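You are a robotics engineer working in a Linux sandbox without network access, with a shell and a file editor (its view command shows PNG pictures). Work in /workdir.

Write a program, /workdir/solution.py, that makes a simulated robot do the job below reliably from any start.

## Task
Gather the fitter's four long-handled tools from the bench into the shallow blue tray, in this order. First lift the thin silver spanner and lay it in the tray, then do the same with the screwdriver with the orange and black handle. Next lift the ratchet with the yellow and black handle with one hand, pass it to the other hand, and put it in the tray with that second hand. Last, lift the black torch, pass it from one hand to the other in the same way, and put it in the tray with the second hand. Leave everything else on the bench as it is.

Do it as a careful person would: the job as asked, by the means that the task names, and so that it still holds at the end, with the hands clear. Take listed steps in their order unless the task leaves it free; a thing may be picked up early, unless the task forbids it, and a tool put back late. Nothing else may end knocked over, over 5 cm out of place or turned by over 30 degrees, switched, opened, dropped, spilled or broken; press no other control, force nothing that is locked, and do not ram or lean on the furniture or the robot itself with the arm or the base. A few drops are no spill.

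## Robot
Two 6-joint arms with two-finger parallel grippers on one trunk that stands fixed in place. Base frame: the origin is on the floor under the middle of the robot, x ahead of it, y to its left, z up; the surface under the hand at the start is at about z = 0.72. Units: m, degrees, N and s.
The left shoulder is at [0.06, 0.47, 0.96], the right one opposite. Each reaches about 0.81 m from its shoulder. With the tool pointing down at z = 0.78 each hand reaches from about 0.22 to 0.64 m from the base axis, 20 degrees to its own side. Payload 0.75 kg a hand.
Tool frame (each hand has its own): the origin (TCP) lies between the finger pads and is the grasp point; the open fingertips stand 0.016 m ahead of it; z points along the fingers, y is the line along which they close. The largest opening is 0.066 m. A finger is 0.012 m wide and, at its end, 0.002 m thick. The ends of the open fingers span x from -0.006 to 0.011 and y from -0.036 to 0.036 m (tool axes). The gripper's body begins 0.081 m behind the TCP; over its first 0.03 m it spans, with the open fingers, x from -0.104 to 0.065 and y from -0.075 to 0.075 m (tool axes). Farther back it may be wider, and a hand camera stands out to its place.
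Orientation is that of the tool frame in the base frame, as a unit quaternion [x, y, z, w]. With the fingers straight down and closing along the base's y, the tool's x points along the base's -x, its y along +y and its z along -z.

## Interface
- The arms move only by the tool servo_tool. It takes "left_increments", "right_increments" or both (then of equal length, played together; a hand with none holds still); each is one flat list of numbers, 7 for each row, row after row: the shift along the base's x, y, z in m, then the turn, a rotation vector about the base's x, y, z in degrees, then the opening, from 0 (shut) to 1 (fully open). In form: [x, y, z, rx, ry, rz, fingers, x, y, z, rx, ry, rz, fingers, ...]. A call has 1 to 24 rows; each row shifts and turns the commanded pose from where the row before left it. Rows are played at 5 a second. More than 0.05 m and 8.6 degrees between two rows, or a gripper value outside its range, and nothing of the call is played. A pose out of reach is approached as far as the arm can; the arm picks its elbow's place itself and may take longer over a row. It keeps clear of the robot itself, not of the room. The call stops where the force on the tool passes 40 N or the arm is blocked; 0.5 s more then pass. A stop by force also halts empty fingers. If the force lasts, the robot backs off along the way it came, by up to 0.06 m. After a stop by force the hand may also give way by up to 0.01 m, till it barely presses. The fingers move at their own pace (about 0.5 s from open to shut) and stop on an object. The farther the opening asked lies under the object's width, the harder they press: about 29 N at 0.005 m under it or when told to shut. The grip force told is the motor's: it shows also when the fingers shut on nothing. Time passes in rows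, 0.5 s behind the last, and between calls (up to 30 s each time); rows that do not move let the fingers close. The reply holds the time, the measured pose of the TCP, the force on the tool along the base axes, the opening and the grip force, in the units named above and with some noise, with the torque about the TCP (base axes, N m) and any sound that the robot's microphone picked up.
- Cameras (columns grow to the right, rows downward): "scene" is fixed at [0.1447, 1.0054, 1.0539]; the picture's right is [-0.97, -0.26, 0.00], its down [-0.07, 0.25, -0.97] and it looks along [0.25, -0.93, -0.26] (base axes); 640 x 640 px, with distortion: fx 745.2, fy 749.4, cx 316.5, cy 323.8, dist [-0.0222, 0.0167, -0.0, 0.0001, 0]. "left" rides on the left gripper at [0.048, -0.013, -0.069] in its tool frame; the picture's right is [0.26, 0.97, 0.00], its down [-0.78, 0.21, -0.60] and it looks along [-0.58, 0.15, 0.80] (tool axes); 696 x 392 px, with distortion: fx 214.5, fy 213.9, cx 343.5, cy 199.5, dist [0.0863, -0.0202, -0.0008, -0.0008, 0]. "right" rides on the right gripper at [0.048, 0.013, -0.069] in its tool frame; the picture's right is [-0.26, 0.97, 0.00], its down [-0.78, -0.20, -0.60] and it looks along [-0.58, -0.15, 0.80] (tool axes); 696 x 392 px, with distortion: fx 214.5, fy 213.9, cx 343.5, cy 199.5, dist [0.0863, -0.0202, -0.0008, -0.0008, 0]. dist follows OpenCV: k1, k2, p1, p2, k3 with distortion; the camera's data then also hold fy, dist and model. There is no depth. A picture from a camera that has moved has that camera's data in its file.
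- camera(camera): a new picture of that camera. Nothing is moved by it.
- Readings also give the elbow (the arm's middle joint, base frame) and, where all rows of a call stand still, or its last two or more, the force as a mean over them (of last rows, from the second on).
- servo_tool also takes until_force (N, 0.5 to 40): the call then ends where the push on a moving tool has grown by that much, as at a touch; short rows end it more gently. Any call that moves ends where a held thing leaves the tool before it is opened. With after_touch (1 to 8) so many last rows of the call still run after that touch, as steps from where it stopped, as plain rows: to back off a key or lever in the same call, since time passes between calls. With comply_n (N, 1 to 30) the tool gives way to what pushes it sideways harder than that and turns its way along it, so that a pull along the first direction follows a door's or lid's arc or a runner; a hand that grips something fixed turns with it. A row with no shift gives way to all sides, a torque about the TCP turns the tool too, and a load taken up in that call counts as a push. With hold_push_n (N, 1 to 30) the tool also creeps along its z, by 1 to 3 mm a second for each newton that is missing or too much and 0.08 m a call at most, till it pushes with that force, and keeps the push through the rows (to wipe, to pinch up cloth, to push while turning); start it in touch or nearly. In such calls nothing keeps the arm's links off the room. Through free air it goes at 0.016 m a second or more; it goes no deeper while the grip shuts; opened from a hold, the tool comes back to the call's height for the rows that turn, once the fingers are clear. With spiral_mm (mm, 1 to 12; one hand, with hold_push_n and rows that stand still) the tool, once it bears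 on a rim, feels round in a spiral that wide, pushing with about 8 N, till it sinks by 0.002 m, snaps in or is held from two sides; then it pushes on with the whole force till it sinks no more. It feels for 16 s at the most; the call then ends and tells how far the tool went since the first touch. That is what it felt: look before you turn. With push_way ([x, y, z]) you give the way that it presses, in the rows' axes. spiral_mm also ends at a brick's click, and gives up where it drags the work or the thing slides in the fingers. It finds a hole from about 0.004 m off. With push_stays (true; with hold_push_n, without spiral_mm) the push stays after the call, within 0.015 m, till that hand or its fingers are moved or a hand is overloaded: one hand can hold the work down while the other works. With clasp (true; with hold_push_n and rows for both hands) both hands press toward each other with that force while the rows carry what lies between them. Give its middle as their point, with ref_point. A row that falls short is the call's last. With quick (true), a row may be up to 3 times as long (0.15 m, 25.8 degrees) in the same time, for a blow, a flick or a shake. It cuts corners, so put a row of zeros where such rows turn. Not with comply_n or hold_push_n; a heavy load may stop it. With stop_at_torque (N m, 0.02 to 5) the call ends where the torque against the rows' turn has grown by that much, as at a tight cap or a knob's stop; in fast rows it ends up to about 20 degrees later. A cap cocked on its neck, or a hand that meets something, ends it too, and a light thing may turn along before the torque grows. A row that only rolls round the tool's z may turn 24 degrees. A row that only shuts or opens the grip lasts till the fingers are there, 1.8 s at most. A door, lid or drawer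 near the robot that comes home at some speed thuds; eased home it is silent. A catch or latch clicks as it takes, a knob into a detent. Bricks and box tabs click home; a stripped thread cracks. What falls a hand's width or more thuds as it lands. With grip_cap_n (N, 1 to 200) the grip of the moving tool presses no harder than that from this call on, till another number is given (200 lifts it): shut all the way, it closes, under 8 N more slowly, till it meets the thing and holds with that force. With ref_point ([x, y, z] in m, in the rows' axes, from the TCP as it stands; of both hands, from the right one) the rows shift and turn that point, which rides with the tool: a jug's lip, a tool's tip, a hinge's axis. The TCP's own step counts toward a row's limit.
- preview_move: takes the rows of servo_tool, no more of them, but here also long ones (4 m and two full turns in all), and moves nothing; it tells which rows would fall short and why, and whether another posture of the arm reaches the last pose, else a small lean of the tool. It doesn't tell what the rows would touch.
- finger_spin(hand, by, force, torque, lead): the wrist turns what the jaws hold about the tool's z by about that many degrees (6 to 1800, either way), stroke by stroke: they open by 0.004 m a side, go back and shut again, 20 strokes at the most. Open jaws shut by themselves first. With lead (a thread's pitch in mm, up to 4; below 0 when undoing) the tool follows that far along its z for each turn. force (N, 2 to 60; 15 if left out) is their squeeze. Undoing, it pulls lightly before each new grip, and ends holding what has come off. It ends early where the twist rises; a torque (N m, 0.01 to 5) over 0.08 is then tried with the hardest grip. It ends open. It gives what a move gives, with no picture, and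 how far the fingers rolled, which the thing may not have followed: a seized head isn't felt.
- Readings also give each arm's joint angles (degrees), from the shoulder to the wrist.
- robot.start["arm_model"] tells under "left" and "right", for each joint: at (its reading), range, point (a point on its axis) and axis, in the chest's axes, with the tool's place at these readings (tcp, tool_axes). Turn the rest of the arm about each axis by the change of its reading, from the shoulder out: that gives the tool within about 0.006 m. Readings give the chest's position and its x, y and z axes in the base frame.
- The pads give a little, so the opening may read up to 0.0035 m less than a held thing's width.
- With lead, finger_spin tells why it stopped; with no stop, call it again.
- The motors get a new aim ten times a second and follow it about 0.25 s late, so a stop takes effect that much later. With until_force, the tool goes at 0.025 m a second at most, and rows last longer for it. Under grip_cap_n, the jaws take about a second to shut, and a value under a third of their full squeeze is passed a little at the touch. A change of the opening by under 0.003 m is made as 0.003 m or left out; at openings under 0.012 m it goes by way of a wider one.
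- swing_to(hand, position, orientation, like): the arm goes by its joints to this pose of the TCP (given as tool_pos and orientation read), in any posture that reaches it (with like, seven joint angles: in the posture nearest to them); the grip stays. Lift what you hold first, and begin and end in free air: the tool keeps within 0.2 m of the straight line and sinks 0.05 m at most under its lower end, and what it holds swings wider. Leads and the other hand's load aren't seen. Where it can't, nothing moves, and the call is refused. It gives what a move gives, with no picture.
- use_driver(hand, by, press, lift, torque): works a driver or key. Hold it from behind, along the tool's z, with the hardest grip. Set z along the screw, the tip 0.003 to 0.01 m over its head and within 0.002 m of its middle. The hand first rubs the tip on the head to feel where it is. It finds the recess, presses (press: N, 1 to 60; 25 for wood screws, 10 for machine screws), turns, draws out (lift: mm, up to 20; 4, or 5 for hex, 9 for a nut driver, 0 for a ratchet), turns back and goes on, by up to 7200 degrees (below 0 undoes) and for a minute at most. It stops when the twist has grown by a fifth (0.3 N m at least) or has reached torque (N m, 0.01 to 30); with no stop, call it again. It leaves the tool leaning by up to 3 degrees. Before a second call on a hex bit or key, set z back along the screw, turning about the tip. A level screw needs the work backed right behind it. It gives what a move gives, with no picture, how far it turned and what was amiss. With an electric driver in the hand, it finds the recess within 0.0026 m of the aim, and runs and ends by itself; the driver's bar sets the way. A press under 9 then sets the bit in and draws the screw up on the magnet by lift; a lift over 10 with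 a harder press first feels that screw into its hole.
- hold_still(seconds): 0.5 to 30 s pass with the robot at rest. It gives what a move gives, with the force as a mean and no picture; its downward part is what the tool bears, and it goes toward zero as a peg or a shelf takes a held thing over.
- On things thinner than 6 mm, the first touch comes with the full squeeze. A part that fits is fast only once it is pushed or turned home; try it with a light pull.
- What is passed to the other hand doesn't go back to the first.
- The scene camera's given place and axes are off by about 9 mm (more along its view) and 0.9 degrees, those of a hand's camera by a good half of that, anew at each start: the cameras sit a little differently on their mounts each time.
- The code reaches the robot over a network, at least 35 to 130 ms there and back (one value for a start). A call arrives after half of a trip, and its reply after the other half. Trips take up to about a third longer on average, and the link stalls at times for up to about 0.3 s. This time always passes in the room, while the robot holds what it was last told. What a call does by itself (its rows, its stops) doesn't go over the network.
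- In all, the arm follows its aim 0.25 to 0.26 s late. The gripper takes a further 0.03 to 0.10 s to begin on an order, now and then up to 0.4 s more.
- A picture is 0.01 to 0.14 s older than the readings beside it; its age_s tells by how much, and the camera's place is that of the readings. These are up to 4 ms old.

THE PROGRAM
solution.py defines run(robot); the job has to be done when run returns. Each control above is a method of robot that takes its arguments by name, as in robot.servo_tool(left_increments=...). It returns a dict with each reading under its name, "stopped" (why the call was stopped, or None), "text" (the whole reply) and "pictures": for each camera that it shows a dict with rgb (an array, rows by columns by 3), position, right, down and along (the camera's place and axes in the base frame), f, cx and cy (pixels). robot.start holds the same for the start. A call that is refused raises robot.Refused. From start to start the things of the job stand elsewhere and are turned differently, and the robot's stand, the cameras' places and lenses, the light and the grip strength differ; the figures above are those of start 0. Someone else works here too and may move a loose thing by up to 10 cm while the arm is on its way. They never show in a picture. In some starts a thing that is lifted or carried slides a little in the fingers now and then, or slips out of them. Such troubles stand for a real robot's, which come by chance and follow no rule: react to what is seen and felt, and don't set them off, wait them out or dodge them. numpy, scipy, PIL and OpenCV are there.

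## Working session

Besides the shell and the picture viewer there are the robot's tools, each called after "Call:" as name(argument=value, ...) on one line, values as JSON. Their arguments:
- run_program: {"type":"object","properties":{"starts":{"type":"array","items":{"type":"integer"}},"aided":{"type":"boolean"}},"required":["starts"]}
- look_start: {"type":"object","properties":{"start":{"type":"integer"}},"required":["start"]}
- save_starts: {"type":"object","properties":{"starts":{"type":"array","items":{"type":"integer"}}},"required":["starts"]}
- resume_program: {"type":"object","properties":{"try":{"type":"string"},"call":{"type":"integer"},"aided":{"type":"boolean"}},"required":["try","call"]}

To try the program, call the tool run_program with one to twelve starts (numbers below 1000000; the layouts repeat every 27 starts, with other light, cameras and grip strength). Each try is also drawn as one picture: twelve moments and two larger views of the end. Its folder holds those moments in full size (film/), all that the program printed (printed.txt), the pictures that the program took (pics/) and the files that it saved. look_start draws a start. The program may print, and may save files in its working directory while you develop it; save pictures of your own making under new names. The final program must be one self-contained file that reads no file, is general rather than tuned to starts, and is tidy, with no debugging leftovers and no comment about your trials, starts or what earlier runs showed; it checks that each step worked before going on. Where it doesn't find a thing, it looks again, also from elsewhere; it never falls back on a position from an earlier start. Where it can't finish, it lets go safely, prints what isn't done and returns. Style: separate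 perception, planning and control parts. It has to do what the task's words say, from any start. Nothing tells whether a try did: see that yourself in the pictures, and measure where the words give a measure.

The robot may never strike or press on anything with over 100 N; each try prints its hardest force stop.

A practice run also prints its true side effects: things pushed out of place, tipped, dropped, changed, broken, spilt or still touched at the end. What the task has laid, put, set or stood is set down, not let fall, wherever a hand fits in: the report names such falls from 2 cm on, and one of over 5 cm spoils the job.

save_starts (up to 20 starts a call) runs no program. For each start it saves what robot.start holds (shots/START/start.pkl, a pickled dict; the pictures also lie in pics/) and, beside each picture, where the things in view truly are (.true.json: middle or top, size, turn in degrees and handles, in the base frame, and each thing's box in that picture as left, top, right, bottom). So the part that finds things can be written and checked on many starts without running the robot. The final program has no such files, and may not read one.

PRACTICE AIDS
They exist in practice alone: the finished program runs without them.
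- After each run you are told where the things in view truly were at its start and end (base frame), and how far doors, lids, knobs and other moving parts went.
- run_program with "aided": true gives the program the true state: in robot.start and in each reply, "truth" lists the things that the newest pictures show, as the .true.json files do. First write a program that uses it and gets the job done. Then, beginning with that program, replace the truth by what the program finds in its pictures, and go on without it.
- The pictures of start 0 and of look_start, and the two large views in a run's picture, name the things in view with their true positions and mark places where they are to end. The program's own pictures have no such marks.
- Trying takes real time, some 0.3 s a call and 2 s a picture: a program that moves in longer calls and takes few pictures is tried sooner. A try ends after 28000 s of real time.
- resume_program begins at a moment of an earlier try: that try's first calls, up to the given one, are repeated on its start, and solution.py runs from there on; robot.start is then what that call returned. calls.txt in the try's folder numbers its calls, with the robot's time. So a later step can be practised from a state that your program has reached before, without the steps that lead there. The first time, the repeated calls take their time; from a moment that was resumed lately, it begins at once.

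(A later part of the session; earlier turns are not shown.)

View /tmp/m207.png

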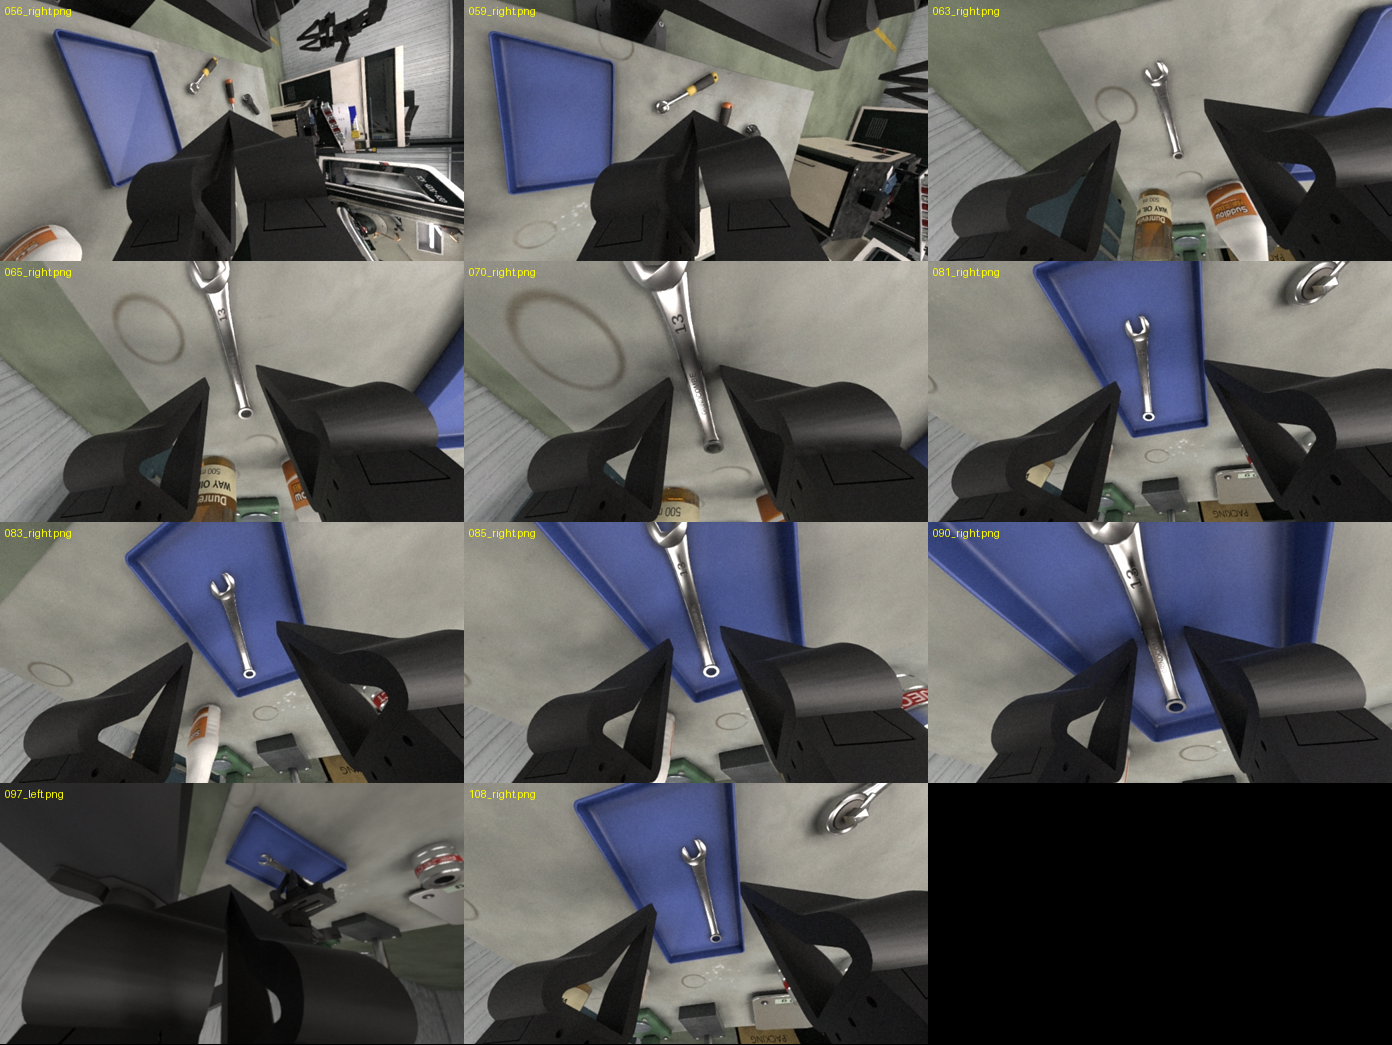

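```bash
cd /workdir; grep -H "left the tool\|slipped out" runs/0{13,14,15,16,17,18,19,20,21,22,23,24,25,26,27,28,29,30,31,39,40,42,43}_*/printed.txt 2>/dev/null | sed 's/runs\///; s/\/printed.txt//; s/: the held thing left the tool//' ; ls -d runs/0{13,14,15,16,17,18,19,20,21,22,23,24,25,26,27,28,29,30,31,39,40,42,43}_* 2>/dev/null | wc -l; sed -n 1,235p src/50_planning.py
```

```text
013_start3:The spanner: a move was stopped (stopped in row 4 (right hand); the commanded pose is now the measured one).
014_start29:The torch: a move was stopped (stopped in row 6 (left hand); the commanded pose is now the measured one).
016_start12:The spanner: a move was stopped (stopped in row 6 (right hand); the commanded pose is now the measured one).
017_start22:The screwdriver: stopped in row 8 (left hand).
020_start63:The spanner: stopped in row 5 (right hand).
021_start72:The torch: stopped in row 20 (left hand).
022_start132:The screwdriver: stopped in row 6 (left hand).
023_start112:The ratchet: stopped in row 5 (left hand).
023_start112:The ratchet: stopped in row 5 (left hand).
023_start186:The torch: stopped in row 7 (left hand).
024_start114:The spanner: stopped in row 3 (right hand).
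024_start114:The torch: stopped in row 6 (left hand).
024_start118:The spanner: stopped in row 8 (right hand).
024_start118:The torch: stopped in row 5 (left hand).
025_start204:The spanner: stopped in row 8 (right hand).
030_start205:<run_path>.Stopped: stopped in row 3 (left hand)
031_start12:The ratchet: stopped in row 1 (right hand).
031_start13:The screwdriver: stopped in row 9 (left hand).
031_start13:The ratchet: stopped in row 5 (left hand).
031_start13:The ratchet: stopped in row 5 (left hand).
031_start6:The ratchet: stopped in row 14 (right hand).
031_start6:The ratchet: stopped in row 3 (right hand).
031_start9:The screwdriver: stopped in row 7 (left hand).
031_start9:The torch: stopped in row 6 (left hand).
031_start9:The torch: stopped in row 7 (left hand).
039_start207:The torch: stopped in row 7 (left hand).
042_start214:The spanner: stopped in row 7 (right hand).
043_start218:The spanner: stopped in row 11 (right hand).
043_start220:The ratchet: stopped in row 8 (left hand).
043_start221:The torch: stopped in row 7 (left hand).
110
# ======================================================================================
# Planning
# ======================================================================================

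EASY_STRETCH = 0.575
LONGEST_REACH = 0.705
HOPELESS = 40.0


def free_pose(x, y, z, hand, yaw=0.0, roll=0.0, pitch=0.0):
    """A hand pose given as for the left hand; the right hand's is its mirror image."""
    side = SIDE[hand]
    return Pose([x, side * y, z],
                rot_x(-side * roll) @ rot_z(side * yaw) @ rot_y(pitch) @ DOWNWARD)


def parking(hand):
    return free_pose(0.27, 0.40, 1.0, hand, yaw=-15 * DEG)


def hand_clearance(points, opening):
    """About how far points (in the hand's frame) are from the fingers and from the rest."""
    mirrored = np.c_[points[:, 0], np.abs(points[:, 1]), points[:, 2]]
    normals, offsets = finger_planes(opening, 1, margin=0.0)
    beyond = np.maximum(HAND_BOXES[:, 0] - points[:, None], points[:, None] - HAND_BOXES[:, 1])
    boxes = np.linalg.norm(np.maximum(beyond, 0), axis=-1) + np.minimum(beyond.max(-1), 0)
    return np.minimum((mirrored @ normals.T - offsets).max(1), boxes.min(1))


def lowest_fingertip(pose, opening):
    corners = lattice([-0.003, 0.008], np.array([-1, 1]) * (opening / 2 + 0.002), [FINGERTIP])
    return pose.apply(corners)[..., 2].min()


def excess(value, limit, scale):
    """A cost that grows with the square of how far values are over their limit."""
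    return (np.maximum(np.subtract(value, limit), 0) / scale)**2


def posture_cost(hand, pose):
    """Grows as the arm nears its full stretch or the ends of its joints, and steeply there."""
    joints = inverse(hand, pose)
    beyond = np.maximum(JOINT_RANGE[:, 0] - joints, joints - JOINT_RANGE[:, 1]) / DEG
    length = stretch(hand, pose)
    return ((excess(beyond, -14, 3) + excess(beyond, -1, 0.4)).sum() + 0.05 * joints[3]**2
            + excess(length, EASY_STRETCH, 0.015) + excess(length, 0.596, 0.0015))


@dataclass
class Load:
    """A tool in a hand."""
    hand: str
    tool: Tool
    in_hand: Pose


@dataclass
class Stance:
    """A pose of a hand and what speaks against it; at a tool, also the tool's place and grip."""
    cost: float
    pose: Pose = None
    place: Pose = None
    grip: Pose = None
    opening: float = 0.0


def by_cost(stances):
    return sorted(stances, key=lambda stance: stance.cost)


def cheapest(stances):
    return min(stances, key=lambda stance: stance.cost, default=Stance(np.inf))


def charged(stance, cost):
    return replace(stance, cost=stance.cost + cost)


class Surroundings:
    """What a hand and its load keep clear of, as balls: rows of x, y, z and radius.

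    Snags are poses that a hand has failed to get to; it prefers other ones.
    """

    def __init__(self, *groups, snags=()):
        self.balls, self.snags = np.concatenate([TRUNK, *groups]), snags

    def cost(self, hand, pose, opening, load=None):
        """How bad it is for the hand to be at this pose."""
        near = self.balls[np.linalg.norm(self.balls[:, :3] - pose.p, axis=1) < 0.36]
        overlaps = [BENCH + 0.02 - pose.apply(HAND_CORNERS)[:, 2].min()]
        if len(near):
            points = pose.local(near[:, :3])
            depths = (near[:, 3] - hand_clearance(points, opening)).clip(0)
            overlaps += [depths.max(), 0.25 * np.linalg.norm(depths)]
            if load:
                along = load.in_hand.local(points)
                along[:, 0] = np.maximum(np.abs(along[:, 0]) - load.tool.half_length, 0)
                overlaps.append((near[:, 3] + 0.02 - np.linalg.norm(along, axis=1)).max())
        snagged = sum(np.less(pose.gap(snag), (0.07, 6 * DEG)).all() for snag in self.snags)
        return posture_cost(hand, pose) + excess(overlaps, 0, 0.005).sum() + 5 * snagged


# ---- Ways through free air ----------------------------------------------------------------

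def way(hand, corners, turns):
    """Poses along straight legs, the hand turning as its joints would take it.

    turns gives, for each corner, how much of the whole turn is done by then.
    """
    first, last = inverse(hand, corners[0]), inverse(hand, corners[-1])
    longest = max(EASY_STRETCH, stretch(hand, corners[0]), stretch(hand, corners[-1]))
    poses = []
    for start, end, before, after in zip(corners, corners[1:], turns, turns[1:]):
        sweep_angle = np.linalg.norm(last - first) * (after - before)
        count = int(max(np.linalg.norm(end.p - start.p) / 0.04, sweep_angle / (10 * DEG))) + 1
        for t in np.arange(1, count + 1) / count:
            joints = first + (last - first) * (before + t * (after - before))
            pose = Pose(start.p + t * (end.p - start.p), forward(hand, joints).R)
            too_far = max(stretch(hand, pose) - longest, 0)
            poses.append(pose.shifted(-unit(arm_line(hand, pose)) * too_far))
    return poses[:-1] + [corners[-1]]


def plan_route(hand, start, goal, surroundings, opening, load=None):
    """The straight way if it is clear, else the best way round or over."""
    def cost(poses):
        return max(surroundings.cost(hand, pose, opening, load) for pose in poses)

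    best = way(hand, [start, goal], [0, 1])
    best_cost, enough = cost(best), cost([start, goal]) + 1
    middle = (start.p + goal.p) / 2
    detours = [[middle + [dx, dy, dz]] for dz in (0, 0.06) for dx, dy in
               ((-0.05, 0), (0.05, 0), (-0.1, 0), (-0.05, 0.1), (-0.05, -0.1))]
    detours += [[np.r_[start.p[:2], z], np.r_[goal.p[:2], z]] for z in (0.93, 1.02)]
    for points in detours:
        for turns in ([0.5], [0], [1]) if len(points) == 1 else ([0, 1],):
            if best_cost <= enough:
                return best
            poses = way(hand, [start, *map(Pose, points), goal], [0, *turns, 1])
            if cost(poses) < best_cost - 0.5:
                best, best_cost = poses, cost(poses)
    return best


# ---- Views ----------------------------------------------------------------------------------

SURVEY_PLACES = ((0.42, 0.16, -15), (0.42, 0.32, -15), (0.42, 0.48, -15), (0.34, 0.6, -15),
                 (0.27, 0.46, -15), (0.27, 0.2, -15))
SECOND_SURVEY_PLACES = ((0.33, 0.16, 25), (0.4, 0.4, 25), (0.38, 0.62, 10), (0.24, 0.34, -50))
SURVEY_HEIGHT = BENCH + 0.33
TRAY_POSTURES = ((-50, 0), (50, 15), (170, 30), (0, 65), (-20, 35))
SPARE_TRAY_POSTURES = ((-90, 10), (10, 10), (120, 20))
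LOOKOUT_POSTURES = ((-45, 20), (-20, 35), (-80, 30))


def hidden_by(balls, eye, points):
    """For each point, whether one of the balls covers it as seen from the eye."""
    offsets = balls[:, :3] - eye
    along = offsets @ unit(points - eye).T
    return ((along > 0) & ((offsets**2).sum(1)[:, None] - along**2 < balls[:, 3:]**2)).any(0)


def plan_tray_views(model, tray, surroundings, postures, blocking=NO_BALLS, nearest=-0.1):
    """For each posture (yaw and roll), a pose from which a shut hand sees the tray well.

    The hand looks past the blocking balls, stays at least nearest to its own side of the
    middle, and stays high if it is far out.  Each pose comes with its shortcomings.
    """
    hand, lens = model.hand, model.lens
    outline = round_tray(tray, 0.0, 0.0, 0.0)[::3, :3]
    normals, offsets = finger_planes(0.0, 1, margin=0.003)

    def rated(pose):
        camera = pose @ model.mount
        pixels = lens.project(camera.local(outline))
        seen = ((pixels > 15) & (pixels < np.array(lens.size) - 15)).all(1)
        sight = model.mount.p + np.multiply.outer(np.arange(0.03, 0.11, 0.01),
                                                  unit(pose.local(outline) - model.mount.p))
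        sight[..., 1] = np.abs(sight[..., 1])
        seen &= ((sight @ normals.T - offsets).max(-1) > 0).all(0)
        seen &= ~hidden_by(blocking, camera.p, outline)
        return Stance(1.5 * (1 - seen.mean()) + np.linalg.norm(camera.p - tray.p), pose)

    places = [place for place in itertools.product(
        np.arange(0.26, 0.47, 0.05), np.arange(nearest, nearest + 0.41, 0.05), (0.89, 0.95, 1.01))
        if place[0] < 0.38 or place[2] > 1]
    stances = []
    for yaw, roll in postures:
        options = by_cost(rated(free_pose(*place, hand, yaw * DEG, roll * DEG, pitch * DEG))
                          for place in places for pitch in (0, 25))
        stances += itertools.islice(
            (option for option in options if surroundings.cost(hand, option.pose, 0.0) < 0.6), 1)
    return stances


def untwisted_yaw(hand, point):
    """The yaw of a hand that hangs over this point with its wrist unturned."""
    x, y, _ = SHOULDER[hand] - point
    return np.arctan2(y, x)


def lined_up(yaw, place):
    """The yaw nearest to this one that runs along a lying tool."""
    return yaw + (place.yaw - yaw + np.pi / 2) % np.pi - np.pi / 2


def plan_close_view(hand, place, yaw, surroundings):
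    """A pose of about this yaw from which an open hand sees all of a lying tool."""
    upright = rot_z(yaw + np.pi) @ DOWNWARD
    outward = unit((place.p - SHOULDER[hand]) * [1, 1, 0])
    options = []
    for lean, height, behind in itertools.product((0, 12, 24, 36), (0.115, 0.15, 0.19, 0.24),
                                                  (0.06, 0.09)):
        axes = rotation(np.cross(outward, UP) * lean * DEG) @ upright
        pose = Pose(place.p + axes @ [behind, 0, -height], axes)
        options.append(Stance(surroundings.cost(hand, pose, FULL_OPENING) + (lean / 20)**2
                              + 20 * height + 5 * behind, pose))
    return cheapest(options).pose


# ---- Grips and stances ----------------------------------------------------------------------

GRIP_DEPTH = 0.014
PITCHES = np.array([0, -12, 12, -24, 24]) * DEG
ROLLS = np.array([0, -8, 8, -16, 16, -24, 24, -32, 32, -38, 38, -44, 44]) * DEG


def grip_at(x, flipped, pitch):
    """The tool's pose in a hand that holds it at x."""
    axes = rot_y(pitch) @ rot_z(np.pi * flipped) @ DOWNWARD
    return Pose([x, 0, 0] - axes[:, 2] * (FINGERTIP - GRIP_DEPTH), axes).inv()


def grips_at(x):
```

```bash
cd /workdir && sed -n 255,395p src/50_planning.py; sed -n 415,502p src/50_planning.py; sed -n 1,34p src/20_shapes.py; sed -n 98,175p src/20_shapes.py
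```

```text
    return grip_at(grip_place(in_hand), in_hand.R[0, 0] > 0, pitch)


def holding(pose, in_hand, roll):
    return pose @ Pose(R=rot_x(roll)) @ in_hand.inv()


def best_stance(hand, tool, place, grip, play, surroundings, picking):
    """The best lean about a lying tool's axis, with the fingertips above what it lies on."""
    x = grip_place(grip)
    opening = min(2 * tool.half_width(x) + play, FULL_OPENING)
    floor = place.apply([x, 0, 0])[2] - tool.height - tool.slope * x + (0 if tool.flat else 0.002)
    best = Stance(np.inf)
    for roll in ROLLS[:1] if picking and tool.flat else ROLLS:
        cost = (roll / (20 * DEG))**2
        if cost > best.cost:
            break
        pose = holding(place, grip, roll)
        sunk = max(floor - lowest_fingertip(pose, opening), 0)
        if picking:
            pose = pose.shifted(pose.R[:, 2] * sunk / -abs(pose.R[2, 2]))
            cost += 0 if tool.flat else (sunk / 0.005)**2 + HOPELESS * (sunk > 0.011)
        else:
            pose = pose.shifted(UP * sunk)
            cost += 0 if tool.flat else (sunk / 0.01)**2
        cost += surroundings.cost(hand, pose, opening)
        if cost < best.cost:
            best = Stance(cost, pose, place, grip, opening)
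    return best


def plan_grasps(hand, tool, place, x, surroundings):
    """For each grip at x, the best stance to lift the tool by; narrow where room is short."""
    return [cheapest(charged(best_stance(hand, tool, place, grip, play, surroundings, True),
                             cost + narrowness)
                     for play, narrowness in ((0.026, 0), (0.018, 0.7), (0.011, 2.5)))
            for grip, cost in grips_at(x)]


def plan_rest(load, near, tray, surroundings):
    """A free place on the bench to put a held tool down, near a point."""
    stances = []
    for x, y, yaw in itertools.product((0.33, 0.38, 0.43), near[1] + np.arange(-0.3, 0.31, 0.06),
                                       np.arange(0, 360, 45) * DEG):
        place = load.tool.lying(x, y, yaw)
        body = load.tool.balls(place)
        gap = min(tray_distance(tray.local(body[:, :3])).min() - 0.02,
                  (np.linalg.norm(body[:, None, :3] - surroundings.balls[:, :3], axis=-1)
                   - body[:, 3:] - surroundings.balls[:, 3]).min())
        stances.append(charged(
            best_stance(load.hand, load.tool, place, load.in_hand, 0.02, surroundings, False),
            excess(0.04, gap, 0.008) + 10 * np.linalg.norm(place.p[:2] - near[:2])))
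    return cheapest(stances)


def plan_hands(tool, place, tray, second_hand):
    """Pairs of the hand that lifts a tool and the one that lays it down, the handiest first.

    second_hand is the hand that the tool has been passed to already, if any.
    """
    def effort(pair):
        farthest = max(reach(pair[0], place.p), reach(pair[1], tray.p))
        return max(farthest, 0.61) + 0.01 * (pair[0] != pair[1]) + (
            second_hand is not None and pair != (second_hand, second_hand))

    pairs = [(hand, OTHER[hand]) for hand in HANDS if tool.pass_grips]
    pairs += [(hand, hand) for hand in HANDS if not tool.must_pass or hand == second_hand]
    return sorted(pairs, key=effort)


def backed_off(pose, distance):
    return pose.shifted(-pose.R[:, 2] * distance)


def raised(hand, pose, load):
    """The pose taken up to carrying height, and drawn in if the arm can't reach it there.

    A load clears the tray at that height even if it swings down in the fingers.
    """
    overhang = load.tool.half_length + abs(grip_place(load.in_hand)) if load else 0.0
    height = BENCH + TRAY_RIM + max(overhang + 0.012, 0.1)
    lifted = Pose([*pose.p[:2], max(height, pose.p[2])], pose.R)
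    wrist = arm_line(hand, lifted)
    room = np.sqrt(0.594**2 - wrist[2]**2)
    return lifted.shifted(-unit(wrist * [1, 1, 0]) * max(np.hypot(*wrist[:2]) - room, 0))


# ---- The pass -------------------------------------------------------------------------------

PASS_HEIGHT = BENCH + 0.16
PASS_ROLL = 85 * DEG
PASS_APPROACH = 0.075
FINGER_GAP = 0.007


def facing(hand, pose, in_hand):
    """The hand's pose at a tool in the air, coming from its own side."""
    return holding(pose, in_hand, -SIDE[hand] * np.sign(pose.R[0, 0]) * PASS_ROLL)


def unrolled(pose):
    """The frame on the same axis whose y is level."""
    return Pose(pose.p, rot_z(pose.yaw) @ rot_y(-np.arcsin(pose.R[2, 0])))


def plan_pass(load, taking_grip, tray, surroundings, now):
    """Where the tool is to be while it is passed, and what speaks against that."""
    giver, taker = load.hand, OTHER[load.hand]
    joints = inverse(giver, now)

    def cost(pose):
        giving, taking = facing(giver, pose, load.in_hand), facing(taker, pose, taking_grip)
        over_tray = ramp(tray_distance(tray.local(pose.apply(load.tool.spine()))), 0.03, 0).mean()
        return (surroundings.cost(giver, giving, 0.03, load)
                + surroundings.cost(taker, taking, FULL_OPENING)
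                + surroundings.cost(taker, backed_off(taking, PASS_APPROACH), FULL_OPENING)
                + 0.1 * np.sum((inverse(giver, giving) - joints)**2) + 0.7 * over_tray
                + 5 * np.linalg.norm(giving.p - now.p) * (abs(now.R[2, 2]) < 0.3)
                + sum(ramp(reach(hand, pose.p), 0.55, 0.65) for hand in HANDS))

    turn = np.pi * (taking_grip.R[0, 0] > 0)
    middle = Pose([-(grip_place(load.in_hand) + grip_place(taking_grip)) / 2, 0, 0])
    poses = [Pose([x, y, PASS_HEIGHT], rot_z(yaw * DEG + turn)) @ middle
             for x, y, yaw in itertools.product((0.3, 0.33, 0.36, 0.39), (-0.06, 0.0, 0.06, 0.12),
                                                (0, -15, 15, -30, 30))]
    costs = [cost(pose) + (pose.R[1, 0] / 0.3)**2 + 10 * abs(pose.p[0] - 0.35) for pose in poses]
    return poses[np.argmin(costs)], min(costs)


def plan_overviews(taker, tool_pose, surroundings):
    """Poses from which the taking hand sees an offered tool against the bench, the best first."""
    options = []
    for lean, height, behind in itertools.product((10, 20, 30), (0.11, 0.14), (0.06, 0.085)):
        axes = rot_x(-SIDE[taker] * lean * DEG) @ DOWNWARD
        pose = Pose(tool_pose.p + axes @ [behind, 0, -height], axes)
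        options.append(Stance(surroundings.cost(taker, pose, FULL_OPENING) + lean / 20
                              + 20 * height + 5 * behind, pose))
    return [option.pose for option in by_cost(options)]


def plan_taking(taker, tool, pose, grip, giver_balls):
# ---- Room in the tray -----------------------------------------------------------------------

STATIONS = np.arange(-0.125, 0.126, 0.005)
RELEASE_PLAY = 0.008


def footprint(tool, poses):
    """For poses in the tray's frame: the tool's two sides at each station along the tray."""
    spine = tool.spine(0.004)
    points = np.array([pose.apply(spine) for pose in poses])
    radius = tool.half_width(spine[:, 0]) - (0.002 if tool.flat else 0)
    here = np.abs(points[..., 0, None] - STATIONS) < 0.0051
    low = np.where(here, (points[..., 1] - radius)[..., None], np.inf).min(1)
    high = np.where(here, (points[..., 1] + radius)[..., None], -np.inf).max(1)
    return np.stack([low, high], 1).astype(np.float32)


def crowding(first, second):
    """The cost of each pair of footprints for lying too close."""
    with np.errstate(invalid="ignore"):
        gap = np.maximum((first[:, None, 0] - second[None, :, 1]).min(-1),
                         (second[None, :, 0] - first[:, None, 1]).min(-1))
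    return (np.clip(0.007 - gap, 0, 0.03) / 0.004)**2


class Berths:
    """The places that one tool could take in the tray, each with its own cost."""

    def __init__(self, tool, hand, x, tray, laid):
        self.tool = tool
        play = TRAY_HALF[0] - TRAY_WALL - tool.half_length - 0.009
        self.poses = [tool.lying(u, v, yaw, TRAY_FLOOR)
                      for u in (-play, 0.01 - play, 0, play - 0.01, play)
                      for v in np.arange(-0.051, 0.052, 0.003) for yaw in (0, np.pi)]
        self.body = footprint(tool, self.poses)
        grips = np.array([pose.apply([x, 0, 0]) for pose in self.poses])
        to_shoulder = tray.local(SHOULDER[hand])[:2] - grips[:, :2]
        distance = np.linalg.norm(to_shoulder, axis=1)
        too_far = np.maximum(distance - EASY_STRETCH, 0)
        lean = too_far * unit(to_shoulder)[:, 1]
        wedge = (tool.half_width(x) + 0.009
                 + 0.15 * np.maximum(np.stack([-lean, lean], 1), 0)) * [-1, 1]
        at_grip = np.abs(grips[:, :1] - STATIONS) < 0.016
        fingers = np.where(at_grip[:, None], (grips[:, 1:2] + wedge)[..., None],
                           np.array([[np.inf], [-np.inf]]))
        self.reach = np.stack([np.minimum(self.body[:, 0], fingers[:, 0]),
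                               np.maximum(self.body[:, 1], fingers[:, 1])], 1).astype(np.float32)
        inner = TRAY_HALF[1] - TRAY_WALL
        walls = np.array([[-1, -inner], [inner, 1]])[..., None]
        near_end = ramp(np.abs([pose.p[0] for pose in self.poses]), play - 0.01, play)
        self.cost = (crowding(self.reach, walls).sum(1) + 1.5 * near_end + (too_far / 0.07)**4
                     + excess(distance, LONGEST_REACH, 0.004))
        for other, pose in laid.items():
            self.cost += self.beside(other, footprint(other, [tray.inv() @ pose]))[:, 0]

    def beside(self, other, bodies):
        """The cost of each place against each of these footprints of a tool laid earlier."""
        return crowding(self.body if other.flat else self.reach, bodies)


def plan_places(berths, tray, count=8):
    """The best places for the first of these tools that leave room for the later ones."""
    chosen = np.arange(len(berths[0].poses))[:, None]
    totals = berths[0].cost
    for later in berths[1:]:
        table = totals[:, None] + later.cost
        for column, earlier in zip(chosen.T, berths):
            table = table + later.beside(earlier.tool, earlier.body).T[column]
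        kept = np.argsort(table, axis=None)[:6000]
        rows, columns = np.unravel_index(kept, table.shape)
        chosen, totals = np.c_[chosen[rows], columns], table[rows, columns]
    best = np.full(len(berths[0].poses), np.inf)
    np.minimum.at(best, chosen[:, 0], totals)
    return [(best[i], tray @ berths[0].poses[i]) for i in np.argsort(best)[:count]
            if np.isfinite(best[i])]


def plan_laying(hand, tool, grips, later, tray, laid, surroundings):
    """The best stance to lay a tool in the tray with one of these (grip, cost) pairs.

    later holds (tool, hand, grip place) for the tools that have to fit in afterwards.
    """
    queue = [(tool, hand, grip_place(grips[0][0])), *later]
    berths = [Berths(*entry, tray, laid) for entry in queue]
    return cheapest(
        charged(best_stance(hand, tool, place, grip, RELEASE_PLAY, surroundings, False),
                place_cost + grip_cost)
        for place_cost, place in plan_places(berths, tray) for grip, grip_cost in grips)
# ======================================================================================
# Known shapes
# ======================================================================================

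# A zone is a range of x and a range of y.  A ball is a row of x, y, z and radius.
NO_BALLS = np.zeros((0, 4))
BENCH = 0.72
WORK_ZONE = ((0.14, 0.72), (-0.68, 0.82))
MID_ZONE = ((0.28, 0.66), (-0.5, 0.66))
TRAY_HALF = np.array([0.13, 0.075])
TRAY_RIM, TRAY_FLOOR, TRAY_WALL, TRAY_CORNER = 0.022, 0.002, 0.003, 0.008
LOW_POST, TALL_POST = 0.08, 0.22    # heights of the small things and the bottles on the bench

# The gripper's body, camera and wrist in the hand's frame, as boxes and as balls.
FULL_OPENING = 0.066
FINGERTIP = 0.016
HAND_BOXES = np.array([[[-0.028, -0.075, -0.125], [0.028, 0.075, -0.081]],
                       [[-0.104, -0.03, -0.135], [0.0, 0.03, -0.081]],
                       [[0.0, -0.03, -0.11], [0.065, 0.03, -0.062]],
                       [[-0.045, -0.045, -0.26], [0.045, 0.045, -0.11]]])
HAND_CORNERS = np.concatenate([lattice(*box.T).reshape(-1, 3) for box in HAND_BOXES])
HAND_BODY = np.array([[0, -0.05, -0.105, 0.035], [0, 0.05, -0.105, 0.035], [0, 0, -0.11, 0.045],
                      [0.04, 0, -0.087, 0.034], [-0.075, 0, -0.108, 0.037], [0, 0, -0.16, 0.05],
                      [0, 0, -0.21, 0.05]])

# The robot's own stand and shoulders.
STAND_FRONT, STAND_HEIGHTS = 0.18, (0.765, 0.83)
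TRUNK = np.concatenate(
    [lattice([x], np.arange(-0.6, 0.61, 0.03), [z], [radius]).reshape(-1, 4)
     for x, z, radius in ((0.145, 0.74, 0.05), (0.145, 0.79, 0.05), (0.165, 0.83, 0.03),
                          (0.08, 0.8, 0.05))]
    + [lattice([0.06], [-0.47, 0.47], [0.86, 0.94, 1.02], [0.095]).reshape(-1, 4)])


    full_agreement=0.62, height=0.012, slope=-0.04, balance=-0.028, grip_range=(-0.085, -0.006),
    pass_grips=(-0.064, -0.028))
RATCHET = Tool(
    "ratchet",
    outline=((-0.0995, 0.004), (-0.097, 0.009), (-0.093, 0.0128), (-0.084, 0.015),
             (-0.05, 0.014), (-0.035, 0.0127), (-0.021, 0.0108), (0.0, 0.0113), (0.005, 0.009),
             (0.0065, 0.0052), (0.05, 0.0056), (0.066, 0.0075), (0.072, 0.013), (0.083, 0.0165),
             (0.094, 0.0125), (0.0995, 0.004)),
    bands=((-0.0995, -0.079, "yellow"), (-0.079, -0.021, "dark"), (-0.021, 0.005, "yellow"),
           (0.0065, 0.0995, "steel")),
    full_agreement=0.61, height=0.012, slope=0.0, balance=0.043, grip_range=(0.015, 0.062),
    pass_grips=(0.02, 0.05), must_pass=True)
TORCH = Tool(
    "torch",
    outline=((-0.0835, 0.013), (-0.08, 0.0142), (0.02, 0.0142), (0.043, 0.022),
             (0.0835, 0.022)),
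    bands=((-0.0835, -0.03, "dark"), (-0.03, 0.025, "dark"), (0.025, 0.0835, "dark")),
    full_agreement=0.55, height=0.0193, slope=0.06, balance=-0.005, grip_range=(-0.045, 0.02),
    pass_grips=(0.012, -0.021), must_pass=True)
TOOLS = (SPANNER, SCREWDRIVER, RATCHET, TORCH)


def finger_planes(opening, side, margin):
    """Normals and offsets of the half-spaces that enclose one finger, in the hand's frame."""
    inner = opening / 2
    planes = np.array([
        (0, -side, 0, -inner), (0, side, 0, inner + 0.03), (0, 0, 1, FINGERTIP),
        (0, 0, -1, 0.09), (1, 0, 0, 0.033), (-1, 0, 0, 0.029),
        (1, 0, 0.42, 0.0075 + 0.42 * FINGERTIP), (-1, 0, 0.42, 0.003 + 0.42 * FINGERTIP),
        (0, side, 0.45, inner + 0.002 + 0.45 * FINGERTIP)])
    return planes[:, :3], planes[:, 3] + margin


def hand_balls(pose, opening):
    """A hand's bulk, fingers and all."""
    back = np.arange(0.005, 0.09, 0.006)
    radius = np.minimum(0.0048 + 0.39 * back, 0.03)
    fingers = [np.c_[0.002 + 0 * back, side * opening / 2 + 0 * back, FINGERTIP - back, radius]
               for side in (-1, 1)]
    balls = np.r_[fingers[0], fingers[1], HAND_BODY]
    return np.c_[pose.apply(balls[:, :3]), balls[:, 3]]


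def padded(balls, margin):
    return balls + [0, 0, 0, margin]


def fingertip_edges(opening, side):
    """The three outline edges of a fingertip that its hand's camera sees, as rows of points."""
    inner = side * (opening / 2 + 0.0005)
    back = np.linspace(0.002, 0.016, 8)[:, None]
    near, far = np.array([0.0078, inner, FINGERTIP]), np.array([-0.003, inner, FINGERTIP])
    return (near + [0, side * 0.001, 0] + back * [0.21, side * 0.44, -1],
            near + (far - near) * np.linspace(0.2, 0.8, 8)[:, None],
            far + back * [-0.19, 0, -1])


def tray_distance(points, inset=0.0):
    """Signed distance of points (in the tray's frame) from its outline; inside is negative."""
    beyond = np.abs(points[..., :2]) - (TRAY_HALF - inset - TRAY_CORNER)
    return (np.linalg.norm(np.maximum(beyond, 0), axis=-1) + np.minimum(beyond.max(-1), 0)
            - TRAY_CORNER)


def round_tray(tray, outset, height, radius):
    """Balls along the tray's outline, moved outwards by outset."""
    x, y = TRAY_HALF + outset
    ring = np.r_[lattice(np.linspace(-x, x, 27), [-y, y], [height]).reshape(-1, 3),
                 lattice([-x, x], np.linspace(-y, y, 16), [height]).reshape(-1, 3)]
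    return np.c_[tray.apply(ring), np.full(len(ring), radius)]


def tray_rim(tray):
    return round_tray(tray, -TRAY_WALL / 2, TRAY_RIM - 0.003, 0.003)


def tray_shadow(tray):
    return round_tray(tray, 0.006, 0.0, 0.009)
```

```bash
cd /workdir && cat src/60_control.py
```

```text
# ======================================================================================
# Control
# ======================================================================================

ROWS_PER_CALL = 24
ROW_SHIFT, ROW_TURN = 0.049, 8.5 * DEG
TAKE_UP = 0.25 * DEG
TOUCH_FORCE = 25
STILL = np.zeros(6)


class Setback(Exception):
    """A step didn't work out."""


class Stopped(Setback):
    """A move ended early."""


def aim_for(hand, pose, drag):
    """The command that brings the soft arm to a pose, against its weight and its friction.

    drag tells, from -1 to 1, which way the waist, the shoulder and the elbow have last moved.
    """
    joints = inverse(hand, pose)
    lever = (pose.p - SHOULDER[hand]) @ rot_z(joints[0])[:, 0]
    beyond_elbow = lever - UPPER_ARM * np.sin(joints[1] + ELBOW_CRANK)
    sag = np.array([0, 3.5 * beyond_elbow - 4.1 * lever, -1.6 * beyond_elbow])
    friction = np.array([0.15, 0.3 + 1.7 * abs(lever), 0.2 + 0.85 * abs(beyond_elbow)])
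    lead = np.r_[sag + friction * drag, 0, 0, 0] * DEG
    return forward(hand, joints + lead) @ forward(hand, joints).inv() @ pose


def divided(start, end, shift, turn):
    """Equal steps from one pose to another, none longer than this shift and this turn."""
    distance, angle = start.gap(end)
    count = int(max(distance / shift, angle / turn)) + 1
    return [start.step_to(end) / count] * count


class Arms:
    """The two arms, driven to true poses, with their grippers and cameras."""

    def __init__(self, robot):
        self.robot, self.reading = robot, robot.start
        self.models = {hand: ArmModel(hand, robot.start) for hand in HANDS}
        self.asked = {hand: self.opening(hand) for hand in HANDS}
        self.drag = {hand: np.zeros(3) for hand in HANDS}

    def opening(self, hand):
        return self.reading[hand + "_opening"]

    def grips_something(self, hand):
        return self.asked[hand] == 0 and self.opening(hand) > 0.005

    def told(self, hand):
        return Pose(self.reading[hand + "_tool_pos"],
                    quaternion_matrix(self.reading[hand + "_orientation"]))

    def pose(self, hand):
        return self.models[hand].true_pose(joints_of(hand, self.reading), self.told(hand))

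    def bulk(self, hand):
        """The hand and the forearm, as balls."""
        pose = self.pose(hand)
        forearm = np.linspace(pose.apply([0, 0, -WRIST_TO_TCP]), self.reading[hand + "_elbow"], 9)
        return np.r_[hand_balls(pose, self.opening(hand)), np.c_[forearm, np.full(9, 0.04)]]

    def view_of(self, hand, reply):
        return View(reply["pictures"][hand], self.models[hand], joints_of(hand, self.reading),
                    self.opening(hand))

    def look(self, hand):
        return self.view_of(hand, self.robot.camera(camera=hand))

    def play(self, steps, **options):
        """Plays {hand: steps}; a step is a shift and a rotation vector."""
        count = max(map(len, steps.values()))
        rows = {}
        for hand, own in steps.items():
            rows[hand] = np.zeros((count, 7))
            rows[hand][:len(own), :6] = np.array(own) / [1, 1, 1, DEG, DEG, DEG]
            rows[hand][:, 6] = np.clip(self.asked[hand] / FULL_OPENING, 0, 1)
        for first in range(0, count, ROWS_PER_CALL):
            try:
                self.reading = self.robot.servo_tool(**options, **{
                    hand + "_increments": own[first:first + ROWS_PER_CALL].ravel().tolist()
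                    for hand, own in rows.items()})
            except self.robot.Refused as refusal:
                raise Setback(f"a move was refused ({refusal})") from refusal
            if self.reading["stopped"]:
                raise Stopped(self.reading["stopped"].split(";")[0])

    def steps(self, hand, path, stride):
        """The steps along a path; where a joint turns back, its friction is taken up first."""
        pose, drag = self.told(hand), self.drag[hand]
        aims = [aim_for(hand, pose, drag)]
        for corner in map(self.models[hand].told_pose, path):
            for step in divided(pose, corner, stride, 0.9 * ROW_TURN):
                before, pose = pose, pose.nudged(step)
                turned = (inverse(hand, pose) - inverse(hand, before))[:3]
                drag = np.clip(drag + turned / TAKE_UP, -1, 1)
                taken_up = aim_for(hand, before, drag)
                if taken_up.gap(aims[-1])[0] > 0.004:
                    aims.append(taken_up)
                aims.append(aim_for(hand, pose, drag))
        self.drag[hand] = drag
        return [step for start, end in zip(aims, aims[1:])
                for step in divided(start, end, ROW_SHIFT, ROW_TURN)]

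    def stopped_by_friction(self, hand):
        """Whether a stop on force came from friction, which reads high along a straight arm."""
        line = arm_line(hand, self.pose(hand))
        along = np.dot(self.reading[hand + "_force"], unit(line))
        across = np.linalg.norm(self.reading[hand + "_force"] - along * unit(line))
        return "force" in self.reading["stopped"] and np.linalg.norm(line) > 0.53 and across < 16

    def way_left(self, hand, path):
        passed = np.argmin([np.dot(self.pose(hand).gap(pose), [1, 0.12]) for pose in path])
        return path[passed + 1:] or path[-1:]

    def follow(self, paths, stride=0.043, tries=4):
        """Moves along {hand: poses} through free air and comes to rest."""
        try:
            self.play({hand: self.steps(hand, path, stride) + [STILL]
                       for hand, path in paths.items()})
        except Stopped:
            if tries == 1 or not any(map(self.stopped_by_friction, paths)):
                raise
            self.follow({hand: self.way_left(hand, path) for hand, path in paths.items()},
                        0.7 * stride, tries - 1)

    def is_at(self, hand, target, tolerance):
        distance, angle = self.pose(hand).gap(target)
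        return distance < tolerance and angle < tolerance / 0.12

    def settle(self, hand, target, tolerance):
        """In free air, takes out what the joints' friction has left over."""
        for _ in range(3):
            if not self.is_at(hand, target, tolerance):
                self.follow({hand: [target]}, 0.02)

    def close_in(self, hand, target):
        """Goes straight to a pose, gently over the last stretch, and ends at a touch.

        Returns by how much it fell short.
        """
        way_in = unit(target.p - self.pose(hand).p)

        def to_go():
            return (target.p - self.pose(hand).p) @ way_in

        self.follow({hand: [target.shifted(-way_in * min(to_go(), 0.014))]}, 0.02)
        for _ in range(3):
            before = to_go()
            try:
                self.play({hand: self.steps(hand, [target], 0.006)}, until_force=TOUCH_FORCE)
            except Stopped:
                if before - to_go() < 0.002:
                    break
                continue
            if self.is_at(hand, target, 0.002) or to_go() > max(0.0015, 0.7 * before):
                break
        return to_go()

    def touch_down(self, hand, target):
        """From just above a pose, lets the hand creep on until it bears lightly on the ground."""
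        self.play({hand: [STILL] * 6}, hold_push_n=2)
        if self.pose(hand).p[2] > target.p[2] + 0.0015:
            self.close_in(hand, target)

    def set_opening(self, hand, opening):
        """Moves the fingers and returns where they came to rest."""
        self.asked[hand] = min(opening, FULL_OPENING)
        self.play({hand: [STILL] * 3})
        return self.opening(hand)
```

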